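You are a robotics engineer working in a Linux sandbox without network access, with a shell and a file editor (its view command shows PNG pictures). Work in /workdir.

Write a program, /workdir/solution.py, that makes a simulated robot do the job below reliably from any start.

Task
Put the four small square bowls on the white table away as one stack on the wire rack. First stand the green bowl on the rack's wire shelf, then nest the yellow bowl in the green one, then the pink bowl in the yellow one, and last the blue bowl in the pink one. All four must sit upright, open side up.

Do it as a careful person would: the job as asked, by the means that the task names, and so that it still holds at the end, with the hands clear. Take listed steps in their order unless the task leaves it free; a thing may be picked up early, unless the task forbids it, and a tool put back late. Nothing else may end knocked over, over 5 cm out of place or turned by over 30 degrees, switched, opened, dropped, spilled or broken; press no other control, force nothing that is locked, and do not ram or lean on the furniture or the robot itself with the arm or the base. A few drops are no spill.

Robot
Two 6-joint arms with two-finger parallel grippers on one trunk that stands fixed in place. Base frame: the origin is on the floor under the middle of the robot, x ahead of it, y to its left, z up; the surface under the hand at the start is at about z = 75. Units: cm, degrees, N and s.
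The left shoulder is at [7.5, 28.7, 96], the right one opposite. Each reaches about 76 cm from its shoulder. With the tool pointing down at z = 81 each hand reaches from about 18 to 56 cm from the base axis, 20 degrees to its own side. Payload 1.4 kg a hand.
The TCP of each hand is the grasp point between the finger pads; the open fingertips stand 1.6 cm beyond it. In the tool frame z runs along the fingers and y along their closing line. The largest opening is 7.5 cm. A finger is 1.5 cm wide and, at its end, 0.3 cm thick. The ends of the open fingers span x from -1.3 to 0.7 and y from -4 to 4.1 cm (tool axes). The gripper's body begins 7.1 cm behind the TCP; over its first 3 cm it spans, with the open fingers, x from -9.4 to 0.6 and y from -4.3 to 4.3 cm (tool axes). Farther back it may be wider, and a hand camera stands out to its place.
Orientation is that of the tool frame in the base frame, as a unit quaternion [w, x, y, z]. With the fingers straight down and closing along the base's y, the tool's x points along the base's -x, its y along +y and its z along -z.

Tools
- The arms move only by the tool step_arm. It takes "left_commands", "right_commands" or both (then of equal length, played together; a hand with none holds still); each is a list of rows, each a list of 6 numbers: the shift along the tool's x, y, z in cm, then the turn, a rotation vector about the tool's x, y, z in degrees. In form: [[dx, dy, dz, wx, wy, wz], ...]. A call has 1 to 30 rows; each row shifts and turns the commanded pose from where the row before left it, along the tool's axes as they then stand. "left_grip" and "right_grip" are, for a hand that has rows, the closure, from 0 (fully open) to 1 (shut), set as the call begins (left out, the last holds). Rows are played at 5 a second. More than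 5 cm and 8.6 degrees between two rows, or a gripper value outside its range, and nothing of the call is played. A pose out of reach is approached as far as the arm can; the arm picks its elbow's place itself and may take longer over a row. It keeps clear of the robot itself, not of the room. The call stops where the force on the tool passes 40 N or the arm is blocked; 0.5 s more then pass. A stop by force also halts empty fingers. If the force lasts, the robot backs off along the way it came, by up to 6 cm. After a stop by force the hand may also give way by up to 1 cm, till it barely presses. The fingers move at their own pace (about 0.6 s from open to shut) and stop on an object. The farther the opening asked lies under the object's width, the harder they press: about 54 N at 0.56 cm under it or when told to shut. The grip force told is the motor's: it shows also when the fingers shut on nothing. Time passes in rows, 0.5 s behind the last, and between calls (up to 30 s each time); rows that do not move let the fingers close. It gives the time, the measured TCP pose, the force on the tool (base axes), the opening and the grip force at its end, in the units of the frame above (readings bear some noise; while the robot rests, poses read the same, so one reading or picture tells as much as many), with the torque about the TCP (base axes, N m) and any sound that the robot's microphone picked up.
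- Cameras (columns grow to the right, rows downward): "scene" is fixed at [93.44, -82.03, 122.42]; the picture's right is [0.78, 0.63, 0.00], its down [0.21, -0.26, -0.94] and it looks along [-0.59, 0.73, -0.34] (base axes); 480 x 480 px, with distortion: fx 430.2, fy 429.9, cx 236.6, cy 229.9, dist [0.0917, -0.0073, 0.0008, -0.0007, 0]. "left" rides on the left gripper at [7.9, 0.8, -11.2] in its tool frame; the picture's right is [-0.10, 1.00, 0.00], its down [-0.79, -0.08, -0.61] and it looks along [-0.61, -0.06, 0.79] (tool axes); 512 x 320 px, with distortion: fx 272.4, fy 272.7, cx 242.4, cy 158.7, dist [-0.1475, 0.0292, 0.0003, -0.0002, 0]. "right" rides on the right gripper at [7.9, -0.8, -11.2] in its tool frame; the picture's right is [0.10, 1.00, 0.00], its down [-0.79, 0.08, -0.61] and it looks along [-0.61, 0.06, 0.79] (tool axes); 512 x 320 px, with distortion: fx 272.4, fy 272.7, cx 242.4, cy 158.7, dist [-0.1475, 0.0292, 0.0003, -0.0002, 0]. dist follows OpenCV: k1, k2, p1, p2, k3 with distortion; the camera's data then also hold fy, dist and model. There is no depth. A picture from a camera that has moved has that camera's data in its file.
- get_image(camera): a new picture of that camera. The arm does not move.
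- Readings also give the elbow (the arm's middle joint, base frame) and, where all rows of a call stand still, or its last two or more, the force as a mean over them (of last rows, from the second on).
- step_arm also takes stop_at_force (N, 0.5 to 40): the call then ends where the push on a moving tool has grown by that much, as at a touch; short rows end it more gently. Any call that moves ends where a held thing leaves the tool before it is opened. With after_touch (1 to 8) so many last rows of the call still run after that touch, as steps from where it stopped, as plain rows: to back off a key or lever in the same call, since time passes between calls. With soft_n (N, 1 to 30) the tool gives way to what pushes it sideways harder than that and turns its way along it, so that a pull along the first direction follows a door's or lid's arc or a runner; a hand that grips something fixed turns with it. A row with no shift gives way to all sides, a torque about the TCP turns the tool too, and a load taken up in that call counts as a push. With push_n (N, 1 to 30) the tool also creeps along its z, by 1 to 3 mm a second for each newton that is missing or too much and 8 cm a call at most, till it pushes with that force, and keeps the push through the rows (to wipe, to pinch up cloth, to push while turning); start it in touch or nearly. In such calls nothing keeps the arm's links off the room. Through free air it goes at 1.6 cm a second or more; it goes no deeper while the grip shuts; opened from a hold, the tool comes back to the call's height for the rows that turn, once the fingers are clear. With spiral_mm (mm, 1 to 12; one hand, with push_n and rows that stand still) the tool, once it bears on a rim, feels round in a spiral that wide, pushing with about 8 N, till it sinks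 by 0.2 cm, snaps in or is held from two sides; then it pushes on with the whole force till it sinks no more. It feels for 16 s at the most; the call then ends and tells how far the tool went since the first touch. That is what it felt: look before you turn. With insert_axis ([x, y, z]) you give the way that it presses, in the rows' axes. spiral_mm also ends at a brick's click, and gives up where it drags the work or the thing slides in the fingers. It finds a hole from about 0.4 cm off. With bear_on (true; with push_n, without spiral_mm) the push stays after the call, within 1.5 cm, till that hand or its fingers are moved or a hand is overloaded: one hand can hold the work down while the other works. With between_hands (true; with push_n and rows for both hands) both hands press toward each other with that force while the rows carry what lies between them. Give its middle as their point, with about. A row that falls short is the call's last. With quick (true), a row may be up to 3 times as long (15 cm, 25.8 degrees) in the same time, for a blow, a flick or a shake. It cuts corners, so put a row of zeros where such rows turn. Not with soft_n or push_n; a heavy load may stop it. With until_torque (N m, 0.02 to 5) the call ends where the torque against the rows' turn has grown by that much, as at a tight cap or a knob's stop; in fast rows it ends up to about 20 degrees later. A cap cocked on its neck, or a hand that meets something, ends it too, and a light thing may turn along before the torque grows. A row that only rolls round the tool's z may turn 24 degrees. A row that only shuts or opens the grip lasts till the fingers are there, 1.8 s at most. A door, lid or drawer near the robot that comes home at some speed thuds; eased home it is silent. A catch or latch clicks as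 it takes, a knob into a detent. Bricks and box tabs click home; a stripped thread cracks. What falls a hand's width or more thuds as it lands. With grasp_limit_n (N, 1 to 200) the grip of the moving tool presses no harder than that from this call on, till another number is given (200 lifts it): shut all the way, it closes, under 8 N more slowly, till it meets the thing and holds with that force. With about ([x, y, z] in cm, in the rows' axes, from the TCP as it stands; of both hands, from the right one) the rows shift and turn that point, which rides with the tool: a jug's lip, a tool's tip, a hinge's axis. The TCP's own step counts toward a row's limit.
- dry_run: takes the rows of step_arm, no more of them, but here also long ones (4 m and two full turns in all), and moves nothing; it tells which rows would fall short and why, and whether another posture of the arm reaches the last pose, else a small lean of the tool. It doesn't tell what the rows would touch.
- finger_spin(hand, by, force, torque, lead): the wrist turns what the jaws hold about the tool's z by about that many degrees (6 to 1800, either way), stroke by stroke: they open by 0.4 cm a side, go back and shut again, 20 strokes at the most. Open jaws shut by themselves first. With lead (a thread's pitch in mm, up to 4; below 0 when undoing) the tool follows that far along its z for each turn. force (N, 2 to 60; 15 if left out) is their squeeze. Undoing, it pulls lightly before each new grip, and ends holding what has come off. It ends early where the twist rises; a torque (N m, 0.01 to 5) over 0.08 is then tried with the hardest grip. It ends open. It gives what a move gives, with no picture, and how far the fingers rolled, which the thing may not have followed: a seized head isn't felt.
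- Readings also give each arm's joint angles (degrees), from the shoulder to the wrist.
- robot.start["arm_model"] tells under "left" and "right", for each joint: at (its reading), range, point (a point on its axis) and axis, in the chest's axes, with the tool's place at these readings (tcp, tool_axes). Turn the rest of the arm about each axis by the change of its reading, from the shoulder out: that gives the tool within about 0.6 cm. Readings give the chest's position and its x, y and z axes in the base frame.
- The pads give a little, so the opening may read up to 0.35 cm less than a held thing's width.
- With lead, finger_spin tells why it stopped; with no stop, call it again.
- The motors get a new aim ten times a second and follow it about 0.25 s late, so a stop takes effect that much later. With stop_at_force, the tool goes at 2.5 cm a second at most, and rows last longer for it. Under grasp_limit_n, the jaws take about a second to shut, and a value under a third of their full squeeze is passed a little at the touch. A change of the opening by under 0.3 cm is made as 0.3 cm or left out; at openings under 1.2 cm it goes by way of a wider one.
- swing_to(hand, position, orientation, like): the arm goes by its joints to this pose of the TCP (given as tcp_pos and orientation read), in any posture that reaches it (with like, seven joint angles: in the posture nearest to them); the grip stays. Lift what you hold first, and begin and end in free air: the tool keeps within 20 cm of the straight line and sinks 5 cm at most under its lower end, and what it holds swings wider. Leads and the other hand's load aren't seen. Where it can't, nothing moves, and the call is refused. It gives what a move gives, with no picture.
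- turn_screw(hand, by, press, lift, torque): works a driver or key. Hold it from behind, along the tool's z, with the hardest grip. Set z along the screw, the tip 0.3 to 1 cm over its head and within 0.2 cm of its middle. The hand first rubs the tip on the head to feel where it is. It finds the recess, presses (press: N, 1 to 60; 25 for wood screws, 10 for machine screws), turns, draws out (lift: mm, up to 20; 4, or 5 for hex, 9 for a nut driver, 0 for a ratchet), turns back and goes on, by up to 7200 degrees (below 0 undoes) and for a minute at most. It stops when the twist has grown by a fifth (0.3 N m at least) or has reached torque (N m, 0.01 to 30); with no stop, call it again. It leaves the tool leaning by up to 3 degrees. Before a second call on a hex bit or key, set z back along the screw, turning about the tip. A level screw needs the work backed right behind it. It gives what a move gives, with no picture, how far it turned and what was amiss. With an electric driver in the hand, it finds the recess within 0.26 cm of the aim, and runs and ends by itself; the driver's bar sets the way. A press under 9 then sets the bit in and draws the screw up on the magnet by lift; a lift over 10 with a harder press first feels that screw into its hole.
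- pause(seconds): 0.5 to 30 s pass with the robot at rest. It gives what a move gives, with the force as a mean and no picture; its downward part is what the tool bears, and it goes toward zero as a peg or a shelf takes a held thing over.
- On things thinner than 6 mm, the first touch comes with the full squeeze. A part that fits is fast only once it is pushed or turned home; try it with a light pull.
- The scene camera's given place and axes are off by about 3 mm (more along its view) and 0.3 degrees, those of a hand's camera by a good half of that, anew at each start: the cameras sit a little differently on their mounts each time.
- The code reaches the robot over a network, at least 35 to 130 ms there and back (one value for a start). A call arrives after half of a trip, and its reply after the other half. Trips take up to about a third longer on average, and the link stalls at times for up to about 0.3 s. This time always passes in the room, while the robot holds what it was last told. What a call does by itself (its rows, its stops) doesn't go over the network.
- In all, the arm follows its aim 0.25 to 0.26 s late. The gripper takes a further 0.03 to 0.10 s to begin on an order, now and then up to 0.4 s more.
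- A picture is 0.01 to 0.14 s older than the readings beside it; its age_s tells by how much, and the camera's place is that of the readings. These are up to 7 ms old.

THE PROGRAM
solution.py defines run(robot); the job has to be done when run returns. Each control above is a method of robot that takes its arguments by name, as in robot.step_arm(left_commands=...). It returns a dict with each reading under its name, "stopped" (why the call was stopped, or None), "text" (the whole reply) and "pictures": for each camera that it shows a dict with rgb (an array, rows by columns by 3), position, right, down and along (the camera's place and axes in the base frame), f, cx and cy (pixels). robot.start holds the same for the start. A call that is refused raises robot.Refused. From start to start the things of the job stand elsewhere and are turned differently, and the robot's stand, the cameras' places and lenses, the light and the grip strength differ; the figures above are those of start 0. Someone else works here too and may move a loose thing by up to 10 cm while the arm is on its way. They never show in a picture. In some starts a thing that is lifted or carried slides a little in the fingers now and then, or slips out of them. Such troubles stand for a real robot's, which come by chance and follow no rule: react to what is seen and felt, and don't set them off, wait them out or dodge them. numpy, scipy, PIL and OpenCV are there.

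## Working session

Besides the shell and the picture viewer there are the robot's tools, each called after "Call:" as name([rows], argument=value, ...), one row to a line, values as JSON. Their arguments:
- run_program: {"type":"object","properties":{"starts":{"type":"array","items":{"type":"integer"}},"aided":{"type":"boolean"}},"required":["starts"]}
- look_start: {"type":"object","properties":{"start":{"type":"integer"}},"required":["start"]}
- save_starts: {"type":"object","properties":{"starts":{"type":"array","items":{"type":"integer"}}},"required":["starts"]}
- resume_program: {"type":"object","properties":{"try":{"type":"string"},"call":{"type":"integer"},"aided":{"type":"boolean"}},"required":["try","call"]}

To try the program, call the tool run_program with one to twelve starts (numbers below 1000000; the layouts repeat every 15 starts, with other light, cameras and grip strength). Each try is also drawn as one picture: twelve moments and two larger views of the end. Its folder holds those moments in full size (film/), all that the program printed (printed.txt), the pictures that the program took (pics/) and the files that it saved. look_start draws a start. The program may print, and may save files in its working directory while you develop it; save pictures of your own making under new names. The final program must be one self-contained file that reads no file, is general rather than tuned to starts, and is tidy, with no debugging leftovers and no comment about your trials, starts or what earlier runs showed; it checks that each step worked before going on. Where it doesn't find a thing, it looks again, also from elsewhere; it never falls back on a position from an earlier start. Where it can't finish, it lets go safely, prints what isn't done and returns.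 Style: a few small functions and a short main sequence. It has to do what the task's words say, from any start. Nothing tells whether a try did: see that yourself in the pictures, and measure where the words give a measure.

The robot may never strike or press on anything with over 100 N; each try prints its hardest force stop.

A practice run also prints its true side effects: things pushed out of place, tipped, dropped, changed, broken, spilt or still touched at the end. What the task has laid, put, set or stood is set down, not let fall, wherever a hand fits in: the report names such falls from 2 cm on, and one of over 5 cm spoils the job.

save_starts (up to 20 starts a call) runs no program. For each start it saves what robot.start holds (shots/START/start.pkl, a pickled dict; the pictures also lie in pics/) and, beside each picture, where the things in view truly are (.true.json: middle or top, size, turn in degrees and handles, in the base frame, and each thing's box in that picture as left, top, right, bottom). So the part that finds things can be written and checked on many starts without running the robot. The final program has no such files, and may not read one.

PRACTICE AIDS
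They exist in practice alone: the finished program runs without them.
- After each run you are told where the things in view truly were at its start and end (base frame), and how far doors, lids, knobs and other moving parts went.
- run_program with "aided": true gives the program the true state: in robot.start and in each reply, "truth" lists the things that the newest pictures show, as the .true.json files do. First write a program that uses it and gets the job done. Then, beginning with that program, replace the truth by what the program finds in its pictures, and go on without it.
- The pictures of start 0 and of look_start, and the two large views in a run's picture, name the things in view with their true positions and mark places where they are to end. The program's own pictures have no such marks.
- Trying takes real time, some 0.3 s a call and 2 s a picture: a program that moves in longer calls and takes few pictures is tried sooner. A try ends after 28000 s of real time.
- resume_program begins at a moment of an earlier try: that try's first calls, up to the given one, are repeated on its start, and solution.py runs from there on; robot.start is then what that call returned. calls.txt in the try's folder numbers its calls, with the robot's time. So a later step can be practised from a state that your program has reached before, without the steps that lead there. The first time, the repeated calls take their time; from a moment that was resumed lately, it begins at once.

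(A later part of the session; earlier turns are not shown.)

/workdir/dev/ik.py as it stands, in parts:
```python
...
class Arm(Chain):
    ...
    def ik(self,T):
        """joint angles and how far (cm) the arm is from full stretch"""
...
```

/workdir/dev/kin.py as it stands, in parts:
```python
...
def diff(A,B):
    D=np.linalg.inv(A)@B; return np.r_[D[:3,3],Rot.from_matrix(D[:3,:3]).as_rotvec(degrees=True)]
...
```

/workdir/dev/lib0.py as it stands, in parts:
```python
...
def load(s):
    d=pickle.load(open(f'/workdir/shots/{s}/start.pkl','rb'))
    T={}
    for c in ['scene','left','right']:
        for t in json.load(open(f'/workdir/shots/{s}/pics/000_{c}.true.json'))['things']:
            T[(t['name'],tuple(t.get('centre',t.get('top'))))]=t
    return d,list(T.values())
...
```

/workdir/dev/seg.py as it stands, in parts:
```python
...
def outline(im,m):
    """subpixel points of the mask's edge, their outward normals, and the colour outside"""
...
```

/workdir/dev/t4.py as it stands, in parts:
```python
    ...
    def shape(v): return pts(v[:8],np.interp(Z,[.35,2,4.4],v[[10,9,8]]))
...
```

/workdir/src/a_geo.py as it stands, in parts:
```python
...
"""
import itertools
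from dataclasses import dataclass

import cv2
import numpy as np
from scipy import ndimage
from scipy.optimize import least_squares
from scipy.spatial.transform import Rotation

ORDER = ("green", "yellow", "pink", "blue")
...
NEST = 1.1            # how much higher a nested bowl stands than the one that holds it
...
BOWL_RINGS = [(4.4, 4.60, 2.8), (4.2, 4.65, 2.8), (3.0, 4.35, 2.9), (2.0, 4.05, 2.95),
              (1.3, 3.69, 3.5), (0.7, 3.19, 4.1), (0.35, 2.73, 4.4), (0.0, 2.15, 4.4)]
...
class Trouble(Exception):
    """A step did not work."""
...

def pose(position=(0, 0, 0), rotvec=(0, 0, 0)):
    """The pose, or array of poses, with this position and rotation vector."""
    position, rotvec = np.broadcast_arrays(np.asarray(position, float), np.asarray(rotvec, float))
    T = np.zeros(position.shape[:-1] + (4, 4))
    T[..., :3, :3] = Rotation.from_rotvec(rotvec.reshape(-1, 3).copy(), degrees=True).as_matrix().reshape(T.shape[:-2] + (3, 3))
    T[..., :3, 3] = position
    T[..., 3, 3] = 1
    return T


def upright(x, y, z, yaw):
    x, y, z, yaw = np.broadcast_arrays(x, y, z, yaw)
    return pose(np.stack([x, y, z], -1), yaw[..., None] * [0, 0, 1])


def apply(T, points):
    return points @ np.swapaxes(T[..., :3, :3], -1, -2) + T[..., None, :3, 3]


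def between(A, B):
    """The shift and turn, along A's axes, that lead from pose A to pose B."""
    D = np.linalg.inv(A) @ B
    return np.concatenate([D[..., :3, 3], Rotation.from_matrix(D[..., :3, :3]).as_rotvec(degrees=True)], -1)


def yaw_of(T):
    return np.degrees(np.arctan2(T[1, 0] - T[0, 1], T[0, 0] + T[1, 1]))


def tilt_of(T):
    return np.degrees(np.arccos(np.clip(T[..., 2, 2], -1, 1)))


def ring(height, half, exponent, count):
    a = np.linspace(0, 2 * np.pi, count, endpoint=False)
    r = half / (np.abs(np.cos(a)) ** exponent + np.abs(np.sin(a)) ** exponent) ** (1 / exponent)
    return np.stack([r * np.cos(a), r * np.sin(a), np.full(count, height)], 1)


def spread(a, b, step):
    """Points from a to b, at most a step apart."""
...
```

View /workdir/start0/pics/000_scene.png

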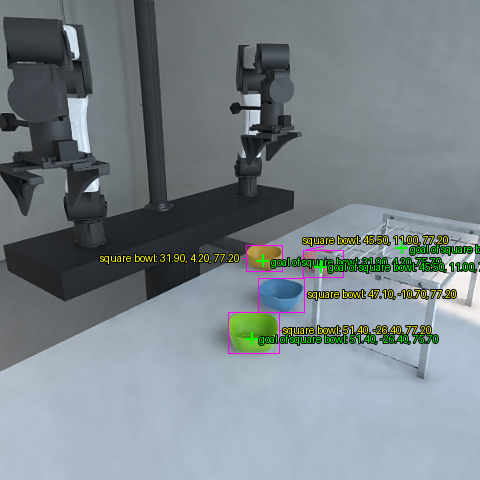

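```bash
cd /workdir; cat dev/mont.py; cat dev/rack2.py | head -50; python -c "
import json
for t in json.load(open('shots/0/pics/000_scene.true.json'))['things']: print(t)
"; ls runs runs/004_start0 runs/004_start0/pics | head -60
```

```text
import pickle, sys, numpy as np
from PIL import Image, ImageDraw
cam=sys.argv[1]; ss=[int(a) for a in sys.argv[3:]]
ims=[]
for s in ss:
    d=pickle.load(open(f'shots/{s}/start.pkl','rb'))
    im=Image.fromarray(d['pictures'][cam]['rgb']); ImageDraw.Draw(im).text((4,4),str(s),fill=(255,0,0)); ims.append(im)
w,h=ims[0].size; n=3
M=Image.new('RGB',(w*n,h*((len(ims)+n-1)//n)))
for i,im in enumerate(ims): M.paste(im,(w*(i%n),h*(i//n)))
M.save(sys.argv[2])
import sys; sys.path.insert(0,'dev')
from rack1 import *
import pickle
from PIL import Image, ImageDraw
tiles=[]
for s in (0,7,10,4):
    st,log,_=pickle.load(open(f'runs/004_start{s}/log.pkl','rb')); r=truth_named(st['truth'])['rack']
    for L in [L for L in log if L['tag']=='rack'][1::3]:
        pic=Pic(L['pic']); im=Image.fromarray(pic.im); D=ImageDraw.Draw(im)
        T=upright(*r['top'][:2],TABLE,r['yaw'])@pose((.3,.1,0))
        for a,b,w in RACK_BARS: D.line(pic.project(apply(T,np.array([a,b],float))).ravel().tolist(),fill='red')
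        tiles.append(im)
w,h=tiles[0].size; M=Image.new('RGB',(w*3,h*4))
for i,t in enumerate(tiles): M.paste(t,(w*(i%3),h*(i//3)))
M.save('dev/z.png')
{'name': 'square bowl', 'centre': [51.4, -26.4, 77.2], 'size': [9.4, 9.4, 4.4], 'yaw': -48.0, 'tilt': 0, 'foot_top_z': [75.0, 79.4], 'box': [228, 312, 279, 353]}
{'name': 'wire rack', 'top': [68.1, 0.8, 89.9], 'size': [29.0, 18.8], 'yaw': -90.0}
{'name': 'square bowl', 'centre': [31.9, 4.2, 77.2], 'size': [9.4, 9.4, 4.4], 'yaw': 115.0, 'tilt': 0, 'foot_top_z': [75.0, 79.4], 'box': [246, 245, 282, 271]}
{'name': 'square bowl', 'centre': [45.5, 11.0, 77.2], 'size': [9.4, 9.4, 4.4], 'yaw': -20.0, 'tilt': 0, 'foot_top_z': [75.0, 79.4], 'box': [303, 250, 343, 277]}
{'name': 'yellow bowl', 'top': [31.9, 4.2, 75.4], 'size': [4.2, 4.2], 'yaw': 115.0}
{'name': 'square bowl', 'centre': [47.1, -10.7, 77.2], 'size': [9.4, 9.4, 4.4], 'yaw': -169.0, 'tilt': 0, 'foot_top_z': [75.0, 79.4], 'box': [258, 278, 304, 312]}
{'name': 'pink bowl', 'top': [45.5, 11.0, 75.4], 'size': [4.2, 4.2], 'yaw': -20.0}
runs:
003_start29
004_start0
004_start10
004_start20
004_start28
004_start4
004_start7

runs/004_start0:
calls.txt
film
film.png
log.pkl
pics
printed.txt
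solution.py

runs/004_start0/pics:
000_left.json
000_left.png
000_right.json
000_right.png
000_scene.json
000_scene.png
011_left.json
011_left.png
015_left.json
015_left.png
019_left.json
019_left.png
022_left.json
022_left.png
026_left.json
026_left.png
030_left.json
030_left.png
033_left.json
033_left.png
037_left.json
037_left.png
040_left.json
040_left.png
044_left.json
044_left.png
047_left.json
047_left.png
051_left.json
051_left.png
054_left.json
054_left.png
058_left.json
058_left.png
063_right.json
063_right.png
066_right.json
066_right.png
070_right.json
070_right.png
073_right.json
```

```bash
cd /workdir; cat > dev/fric.py <<'EOF'
import sys,pickle; sys.path.insert(0,'dev')
from ik import *
np.set_printoptions(linewidth=200,suppress=True,precision=2)
for s in (0,7,10,4):
    st,log,_=pickle.load(open(f'runs/004_start{s}/log.pkl','rb'))
    for h in ('left','right'):
        A=Arm(st,h); L=[l for l in log if l['h']==h]
        aim=np.array([A.ik(l['cmd'])[0] for l in L]); q=np.array([l['r'][h+'_joint angles'] for l in L])[:,A.USED]
        e=((q-aim)*A.sign)[1:]; d=np.sign(np.diff(aim,axis=0)*A.sign); out=[]
        for j in range(6):
            X=np.c_[d[:,j],np.ones(len(d))]; c=np.linalg.lstsq(X,e[:,j],rcond=None)[0]; out.append([*c,np.std(e[:,j]-X@c)])
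        print(s,h,'fric',np.array(out)[:,0],'sag',np.array(out)[:,1],'res',np.array(out)[:,2])
EOF
python dev/fric.py
```

```text
0 left fric [-0.21 -0.68 -0.61 -0.45 -0.32 -0.33] sag [0.02 0.01 0.15 0.05 0.06 0.01] res [0.18 0.3  0.35 0.3  0.13 0.18]
0 right fric [-0.18 -0.47 -0.28 -0.14 -0.26 -0.28] sag [-0.02  0.01  0.14 -0.04 -0.   -0.01] res [0.15 0.13 0.38 0.39 0.18 0.12]
7 left fric [-0.12 -0.53 -0.27 -0.26 -0.43 -0.33] sag [ 0.01  0.21 -0.27  0.12  0.02 -0.03] res [0.11 0.23 0.41 0.34 0.18 0.1 ]
7 right fric [-0.06 -0.61 -0.16 -0.22 -0.21 -0.29] sag [-0.01 -0.17  0.25 -0.26 -0.09  0.08] res [0.12 0.37 0.59 0.29 0.17 0.21]
10 left fric [-0.18 -0.49  0.02 -0.17 -0.43 -0.28] sag [ 0.08  0.01  0.2  -0.01  0.06  0.11] res [0.1  0.22 0.39 0.31 0.11 0.15]
10 right fric [-0.14 -0.55 -0.21 -0.26 -0.28 -0.28] sag [ 0.04  0.05 -0.05  0.03  0.02  0.05] res [0.13 0.22 0.33 0.28 0.18 0.17]
4 left fric [-0.23 -0.81 -0.72 -0.56 -0.32 -0.24] sag [-0.02 -0.14  0.49 -0.18  0.01 -0.05] res [0.13 0.29 0.44 0.32 0.15 0.17]
4 right fric [-0.21 -0.39 -0.44 -0.3  -0.45 -0.17] sag [ 0.01 -0.16  0.36 -0.16 -0.02 -0.05] res [0.22 0.34 0.47 0.33 0.13 0.12]
```

```bash
cd /workdir; python - <<'EOF'
s=open('src/a_geo.py').read()
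s=s.replace('''import itertools
from dataclasses import dataclass

import cv2
import numpy as np
from scipy import ndimage
from scipy.optimize import least_squares
from scipy.spatial.transform import Rotation
''','''import itertools

import cv2
import numpy as np
from numpy.linalg import inv, norm
from scipy import ndimage
from scipy.linalg import block_diag
from scipy.spatial.transform import Rotation
''')
i=s.index('def pose(')
s=s[:i]+'''def pose(position=(0, 0, 0), rotvec=(0, 0, 0)):
    """The pose, or array of poses, with this position and rotation vector."""
    position, rotvec = np.broadcast_arrays(np.asarray(position, float), np.asarray(rotvec, float))
    turn = Rotation.from_rotvec(rotvec.reshape(-1, 3).copy(), degrees=True).as_matrix()
    T = np.zeros(position.shape[:-1] + (4, 4))
    T[..., :3, :3], T[..., :3, 3], T[..., 3, 3] = turn.reshape(T.shape[:-2] + (3, 3)), position, 1
    return T


def from_axes(axes, position):
    return pose(position, Rotation.from_matrix(np.transpose(axes)).as_rotvec(degrees=True))


def upright(x, y, z, yaw):
    x, y, z, yaw = np.broadcast_arrays(x, y, z, yaw)
    return pose(np.stack([x, y, z], -1), yaw[..., None] * Z)


def nudge(step):
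    return pose(step[..., :3], step[..., 3:6])


def between(A, B):
    """The shift and turn, along A's axes, that lead from pose A to pose B."""
    D = inv(A) @ B
    turn = Rotation.from_matrix(D[..., :3, :3].reshape(-1, 3, 3)).as_rotvec(degrees=True)
    return np.concatenate([D[..., :3, 3], turn.reshape(D.shape[:-2] + (3,))], -1)


def apply(T, points):
    return points @ np.swapaxes(T[..., :3, :3], -1, -2) + T[..., None, :3, 3]


def tilt_of(T):
    return np.degrees(np.arccos(np.clip(T[..., 2, 2], -1, 1)))


def grid(*axes):
    return np.array(list(itertools.product(*axes)), float)


def spread(a, b, step):
    """Points from a to b, at most a step apart."""
    return np.linspace(a, b, int(norm(np.subtract(b, a)) / step) + 2)


def ring(height, half, exponent, count):
    a = np.linspace(0, 2 * np.pi, count, endpoint=False)
    r = half / (np.abs(np.cos(a)) ** exponent + np.abs(np.sin(a)) ** exponent) ** (1 / exponent)
    return np.stack([r * np.cos(a), r * np.sin(a), np.full(count, height)], 1)


def linearise(f, x, step=0.01):
    """The value and the Jacobian of a function that takes a batch of vectors."""
    y = f(x + np.vstack([np.zeros(len(x)), step * np.eye(len(x))]))
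    return y[0], (y[1:] - y[0]).T / step


X, Y, Z = np.eye(3)
BOWL = np.vstack([ring(*r, 56) for r in BOWL_RINGS])
QUARTERS = upright(0, 0, 0, np.arange(0, 360, 90))
'''
open('src/a_geo.py','w').write(s)
EOF
cat > src/b_arm.py <<'EOF'


# ---------------------------------------------------------------- the arms

def finger_points(opening):
    """The corners of both fingers in the tool's frame."""
    corners = [(0.6, 0, 1.6), (-0.9, 0, 1.6), (0.6, 0.35, 1.6), (-0.9, 0.35, 1.6), (-2, 0, 0), (0.65, 0.8, 0),
               (-3.8, 0, -2), (0.65, 0, -2), (0.65, 1.2, -2), (-6, 0, -4), (0.65, 0, -4), (0.65, 1.7, -4),
               (-9.4, 0, -5.5), (0.65, 0, -5.7), (0.65, 2.4, -5.7), (-4.4, 3.3, -5.7)]
    return [(np.array(corners) + opening / 2 * Y) * (1, side, 1) for side in (1, -1)]


# The gripper's body, its camera and the wrist as balls in the tool's frame: x, y, z, radius.
HAND_BALLS = np.vstack([grid((-8.2, -4.4, -0.6), (-3.2, 0, 3.2), [-8], [1.7]), grid([-4.4], [0], (-11.5, -15, -18), [3.2]),
                        [(8.2, 0.6, -11.8, 1.7), (8.2, -0.6, -11.8, 1.7), (5, 0, -12, 1.0), (2, 0, -12, 1.0)]])


class Arm:
    """One arm. Its angles count from the upright arm: azimuth, shoulder, elbow, wrist pitch, lean and roll."""

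    JOINTS = [0, 1, 3, 4, 5, 6]
    FRICTION = np.array([0.12, 0.4, 0.25, 0.2, 0.25, 0.2])    # a moving joint trails its aim by at least this

    def __init__(self, robot, hand):
        self.robot, self.hand = robot, hand
        start, model = robot.start, robot.start["arm_model"][hand]
        chest = from_axes(start["chest axes"], start["chest position"])
        tool = chest @ from_axes(model["tool_axes"], model["tcp"])
        axis = np.array(model["axis"])[self.JOINTS] @ chest[:3, :3].T
        point = apply(chest, np.array(model["point"])[self.JOINTS])
        wrist = point[5] + axis[5] * np.linalg.lstsq(np.c_[axis[4], -axis[5]], point[5] - point[4], rcond=None)[0][1]
        self.base = point[0] * (1, 1, 0)
        flat = (np.vstack([point[1:4], wrist]) - self.base) @ np.c_[np.cross(axis[1], Z), Z]
        self.shoulder, self.lengths = flat[0], norm(np.diff(flat, axis=0), axis=1)
        self.wrist = apply(inv(tool), wrist[None])[0]
        self.sign = np.sign([axis[0, 2], 1, 1, 1, np.cross(axis[3], axis[5]) @ axis[4], axis[5] @ tool[:3, 2]])
        self.zero = np.array(model["at"])[self.JOINTS] - self.sign * self.ik(tool)
        self.limits = np.sort((np.array(model["range"])[self.JOINTS].T - self.zero) * self.sign, axis=0)
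        self.read(start)
        self.goal, self.lead = self.angles, np.zeros(6)
        self.mount = inv(self.fk(self.angles)) @ camera_pose(start["pictures"][hand])

    def read(self, reply):
        self.angles = (np.array(reply[f"{self.hand}_joint angles"])[self.JOINTS] - self.zero) * self.sign
        self.opening = reply[f"{self.hand}_gripper_width"]

    def skeleton(self, q):
        """Where the elbow, the wrist's pitch joint and the wrist's centre are."""
        a = np.radians(q)
        slope = np.cumsum(a[..., 1:4], -1)
        r = self.shoulder[0] + np.cumsum(self.lengths * np.sin(slope), -1)
        z = self.shoulder[1] + np.cumsum(self.lengths * np.cos(slope), -1)
        return self.base + np.stack([r * np.cos(a[..., :1]), r * np.sin(a[..., :1]), z], -1)

    def fk(self, q):
        return (pose(self.skeleton(q)[..., 2, :], q[..., :1] * Z) @ pose(rotvec=q[..., 1:4].sum(-1)[..., None] * Y)
                @ pose(rotvec=q[..., 4:5] * X) @ pose(rotvec=q[..., 5:] * Z) @ pose(-self.wrist))

    def ik(self, T):
        """The angles for a tool pose; not numbers where it is out of reach."""
        w = T[..., :3, 3] + T[..., :3, :3] @ self.wrist - self.base
        azimuth = np.arctan2(w[..., 1], w[..., 0])
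        c, s = np.cos(azimuth)[..., None], np.sin(azimuth)[..., None]
        out, side = c * T[..., 0, :3] + s * T[..., 1, :3], c * T[..., 1, :3] - s * T[..., 0, :3]
        pitch = np.arctan2(out[..., 2], T[..., 2, 2]) % (2 * np.pi)
        lean, roll = -np.arcsin(np.clip(side[..., 2], -1, 1)), np.arctan2(side[..., 0], side[..., 1])
        upper, fore, last = self.lengths
        u = np.hypot(w[..., 0], w[..., 1]) - last * np.sin(pitch) - self.shoulder[0]
        v = w[..., 2] - last * np.cos(pitch) - self.shoulder[1]
        with np.errstate(invalid="ignore"):
            bend = np.arccos((u * u + v * v - upper ** 2 - fore ** 2) / (2 * upper * fore))
        up = np.arctan2(u, v) - np.arctan2(fore * np.sin(bend), upper + fore * np.cos(bend))
        return np.degrees(np.stack([azimuth, up, bend, pitch - up - bend, lean, roll], -1))

    def slack(self, q):
        """Roughly how many cm the arm is from full stretch and from its joints' ends."""
        stretch = self.lengths[:2].sum() * (1 - np.cos(np.radians(q[..., 2] / 2)))
        ends = np.minimum(q - self.limits[0], self.limits[1] - q).min(-1) / 4
        return np.nan_to_num(np.minimum(stretch, ends), nan=-9)

    def balls(self, q):
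        """Centres and radii of balls that cover the hand without its fingers, the wrist and the forearm."""
        elbow, joint, _ = np.moveaxis(self.skeleton(q), -2, 0)
        motor = apply(self.fk(q * (1, 1, 1, 1, 1, 0)), self.wrist[None] - 6.8 * X)
        centres = [apply(self.fk(q), HAND_BALLS[:, :3]), motor, np.linspace(elbow, joint, 5, axis=-2)]
        return np.concatenate(centres, -2), np.r_[HAND_BALLS[:, 3], [4.3] * 6]

    def play(self, goals, trim=0.0, **options):
        """Send one row for each goal, aiming ahead of it by what the joints' friction holds back."""
        aims = [self.goal + self.lead]
        for goal in goals:
            push, lead = 2 * (goal - self.goal + trim), self.lead + trim
            self.lead = np.clip(lead + push, np.minimum(lead, -self.FRICTION), np.maximum(lead, self.FRICTION))
            self.goal = goal
            aims.append(goal + self.lead)
        poses = self.fk(np.array(aims))
        rows = between(poses[:-1], poses[1:])
        for i in range(0, len(rows), 30):
            reply = self.robot.step_arm(**{f"{self.hand}_commands": rows[i:i + 30].tolist()}, **options)
            self.read(reply)
            if reply["stopped"] or np.abs(self.angles - aims[min(i + 30, len(rows))]).max() > 6:
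                self.goal, self.lead = self.angles, np.zeros(6)
                raise Trouble(f"the {self.hand} arm was stopped ({reply['stopped'] or 'it fell short'})")

    def follow(self, path, pace=3.6):
        """Move along a fine path of angles at up to `pace` cm a row, easing in and out."""
        path = np.vstack([self.goal, path])
        poses = self.fk(path)
        steps = between(poses[:-1], poses[1:])
        way = np.r_[0, np.cumsum(np.maximum(norm(steps[:, :3], axis=1), norm(steps[:, 3:], axis=1) / 2))]
        t = np.linspace(0, 1, int(1.5 * way[-1] / pace) + 3)[1:]
        self.play(np.stack([np.interp(way[-1] * t * t * (3 - 2 * t), way, joint) for joint in path.T], 1))

    def settle(self, within=0.12):
        """Take up what the soft joints still lack of the goal."""
        for _ in range(4):
            miss = between(self.fk(self.angles), self.fk(self.goal))
            if norm(miss[:3]) < within and norm(miss[3:]) < 6 * within:
                break
            self.play([self.goal], trim=np.clip(self.goal - self.angles, -1.5 - self.lead, 1.5 - self.lead))

    def grip(self, opening):
        self.play([self.goal] * 3, **{f"{self.hand}_grip": 1 - opening / 7.5})
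EOF
cat > src/c_view.py <<'EOF'


# ---------------------------------------------------------------- pictures

# Each bowl's direction in the plane (log red/green, log blue/green), its spread, and the least distance from grey.
HUES = {"green": (-107, 22, 0.42), "yellow": (-71, 16, 0.35), "pink": (3, 22, 0.20), "blue": (152, 18, 0.27)}


def camera_pose(picture):
    return from_axes([picture["right"], picture["down"], picture["along"]], picture["position"])


def tint_of(rgb):
    """The smoothed picture, and its log red/green and log blue/green."""
    image = cv2.GaussianBlur(rgb.astype(np.float32), (0, 0), 0.7) + 4
    return image, np.log(image[..., ::2] / image[..., 1:2])


def colour_cast(rgb):
    """The tint of the bright, greyish part of a picture."""
    image, tint = tint_of(rgb)
    light, daylight = image.mean(-1), np.array([-0.1, 0.08])
    grey = (light > np.median(light)) & (light < 245) & (norm(tint - daylight, axis=-1) < 0.25)
    return np.median(tint[grey], 0) if grey.sum() > 500 else daylight


def grow(mask, pixels):
    return cv2.dilate(mask.astype(np.uint8), np.ones((2 * pixels + 1,) * 2, np.uint8)) > 0


def beyond(points, hull):
    """How far points lie outside a convex outline."""
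    normal = (np.roll(hull, -1, 0) - hull)[:, ::-1] * (1, -1)
    normal /= norm(normal, axis=1, keepdims=True) + 1e-9
    return (points @ normal.T - (hull * normal).sum(1)).max(1)


class View:
    """A picture without its lens distortion, split into the bowls' colours. Poses are in the camera's frame."""

    def __init__(self, picture, cast, arm=None):
        rgb, border = picture["rgb"], 48 if arm else 0
        self.arm, self.read_at = arm, camera_pose(picture)
        self.f, self.centre = picture["f"], np.array([picture["cx"], picture["cy"]]) + border
        lens = np.array([[self.f, 0, picture["cx"]], [0, picture.get("fy", self.f), picture["cy"]], [0, 0, 1]])
        ideal = np.array([[self.f, 0, self.centre[0]], [0, self.f, self.centre[1]], [0, 0, 1]])
        size = (rgb.shape[1] + 2 * border, rgb.shape[0] + 2 * border)
        u, v = cv2.initUndistortRectifyMap(lens, np.array(picture.get("dist", [0] * 5), float), None, ideal, size, cv2.CV_32FC1)
        self.image, tint = tint_of(cv2.remap(rgb, u, v, cv2.INTER_CUBIC, borderMode=cv2.BORDER_REPLICATE))
        self.clear = (u > 3) & (v > 3) & (u < rgb.shape[1] - 4) & (v < rgb.shape[0] - 4)
        a, b = np.moveaxis(tint - cast, -1, 0)
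        hue, depth = np.degrees(np.arctan2(b, a)), np.hypot(a, b)
        self.masks = {colour: ndimage.binary_opening((np.abs((hue - middle + 180) % 360 - 180) < width) & (depth > least)
                                                     & (depth * self.image.mean(-1) > 9), np.ones((2, 2)))
                      for colour, (middle, width, least) in HUES.items()}
        if arm:
            for part in finger_points(arm.opening) + [grid((-9.4, 0.6), (-4.3, 4.3), (-6.5, -8))]:
                self.clear &= ~grow(self.fill(self.hull(inv(arm.mount), part)), 6)

    def project(self, T, points):
        p = apply(T, points)
        return self.f * p[..., :2] / np.maximum(p[..., 2:], 1) + self.centre

    def hull(self, T, points):
        pixels = self.project(T, points)
        return pixels[cv2.convexHull(pixels.astype(np.float32), returnPoints=False)[:, 0]]

    def fill(self, hull):
        return cv2.fillConvexPoly(np.zeros(self.clear.shape, np.uint8), np.int32(hull * 8), 1, shift=3) > 0

    def blobs(self, colour):
        """The patches of a colour, largest first."""
        labels, _ = ndimage.label(self.masks[colour])
        sizes = np.bincount(labels[self.clear])[1:]
        return [labels == i + 1 for i in np.argsort(-sizes)[:6] if sizes[i] >= 30]

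    def edge(self, colour, mask):
        """Points on a patch's outline, to a fraction of a pixel, where neither the hand nor a bowl borders on it."""
        free = ~grow(~self.clear, 1) & ~grow(np.any([m for c, m in self.masks.items() if c != colour], 0), 4)
        contours, _ = cv2.findContours(mask.astype(np.uint8), cv2.RETR_EXTERNAL, cv2.CHAIN_APPROX_NONE)
        p = np.vstack([np.zeros((0, 2), int)] + [c[:, 0] for c in contours])
        p = p[free[p[:, 1], p[:, 0]]]
        if not len(p):
            return p
        slope = np.dstack(np.gradient(cv2.GaussianBlur(mask.astype(np.float32), (0, 0), 1.5))[::-1])[p[:, 1], p[:, 0]]
        outward = -slope / (norm(slope, axis=1, keepdims=True) + 1e-9)
        across = np.float32(p[:, None] + np.arange(-3, 3.6, 0.5)[:, None] * outward[:, None])
        profile = cv2.remap(self.image, across[..., 0], across[..., 1], cv2.INTER_LINEAR, borderMode=cv2.BORDER_REPLICATE)
        profile -= 0.85 * profile.mean(-1, keepdims=True)
        profile -= profile[:, -3:].mean(1, keepdims=True)
        inner = profile[:, :3].mean(1, keepdims=True)
        share = np.clip((profile * inner).sum(-1) / ((inner * inner).sum(-1) + 1e-6), 0, 1)
        return p + (share[:, 2:-2].sum(1, keepdims=True) / 2 - 2.25) * outward

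    def fit(self, colours, T, cov):
        """Fit nested bowls to their outlines, from a guess T of the lowest one and its covariance. None if they don't fit."""
        shapes = [BOWL + i * NEST * Z for i in range(len(colours))]
        if min(apply(T, shapes[0])[:, 2]) < 1:
            return None
        near = grow(self.fill(self.hull(T, np.vstack(shapes))), 12)
        masks = [np.any([~near & near] + [b for b in self.blobs(c) if near[b].mean() > 0.25], 0) for c in colours]
        edges = [self.edge(c, m) for c, m in zip(colours, masks)]
        length = sum(map(len, edges))
        if length < 30:
            return None
        edges = [e[::length // 160 + 1] for e in edges]
        noise = 0.3 + 0.025 * self.f / norm(T[:3, 3])

        def misses(T):
            return np.array([np.concatenate([beyond(e, self.hull(t, s)) for e, s in zip(edges, shapes)]) for t in T])

        step, prior = np.zeros(6), inv(cov)
        for scale in noise * np.r_[np.geomspace(40, 1.5, 12), [1.5] * 3]:
            miss, J = linearise(lambda x: misses(T @ nudge(x)), step)
            weight = 25 / len(miss) / (scale ** 2 + miss ** 2)
            step = step - np.linalg.solve(J.T * weight @ J + prior, J.T * weight @ miss + prior @ step)
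        T = T @ nudge(step)
        miss, J = linearise(lambda x: misses(T @ nudge(x)), np.zeros(6))
        inside, mask = np.any([self.fill(self.hull(T, s)) for s in shapes], 0), np.any(masks, 0)
        open_to_view = inside & self.clear & (mask | ~np.any(list(self.masks.values()), 0))
        if (np.mean(np.abs(miss) < 3 * noise) < 0.5 or (~grow(inside, 3))[mask].mean() > 0.04
                or (mask & open_to_view).sum() < 0.6 * open_to_view.sum()):
            return None
        # The first column stands for an outline that is found too wide or too narrow all round.
        rows = np.c_[np.ones(len(miss)), J, miss] * np.sqrt(25 / len(miss) / (scale ** 2 + miss ** 2))[:, None]
        evidence = np.linalg.qr(np.vstack([rows, np.eye(8)[0] / noise]), mode="r")[1:7, 1:]
        whole = cv2.arcLength(np.float32(self.hull(T, np.vstack(shapes))), True)
        return Fit(T, evidence, length * np.mean(np.abs(miss) < 3 * noise) / whole, np.log1p((miss / scale) ** 2).mean())
EOF
python - <<'EOF'
s=open('/workdir/src/a_geo.py').read()
s=s.replace("import itertools\n","import itertools\nfrom collections import namedtuple\n")
open('/workdir/src/a_geo.py','w').write(s)
s=open('/workdir/src/c_view.py').read()
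s=s.replace('''

def camera_pose(''','''# A bowl's fitted pose, the linear equations that its outline gives for a step from that pose, the share of the
# outline that was seen, and how badly it fits.
Fit = namedtuple("Fit", "pose evidence share cost")


def camera_pose(''')
open('/workdir/src/c_view.py','w').write(s)
EOF
```

```text
(no output)
```

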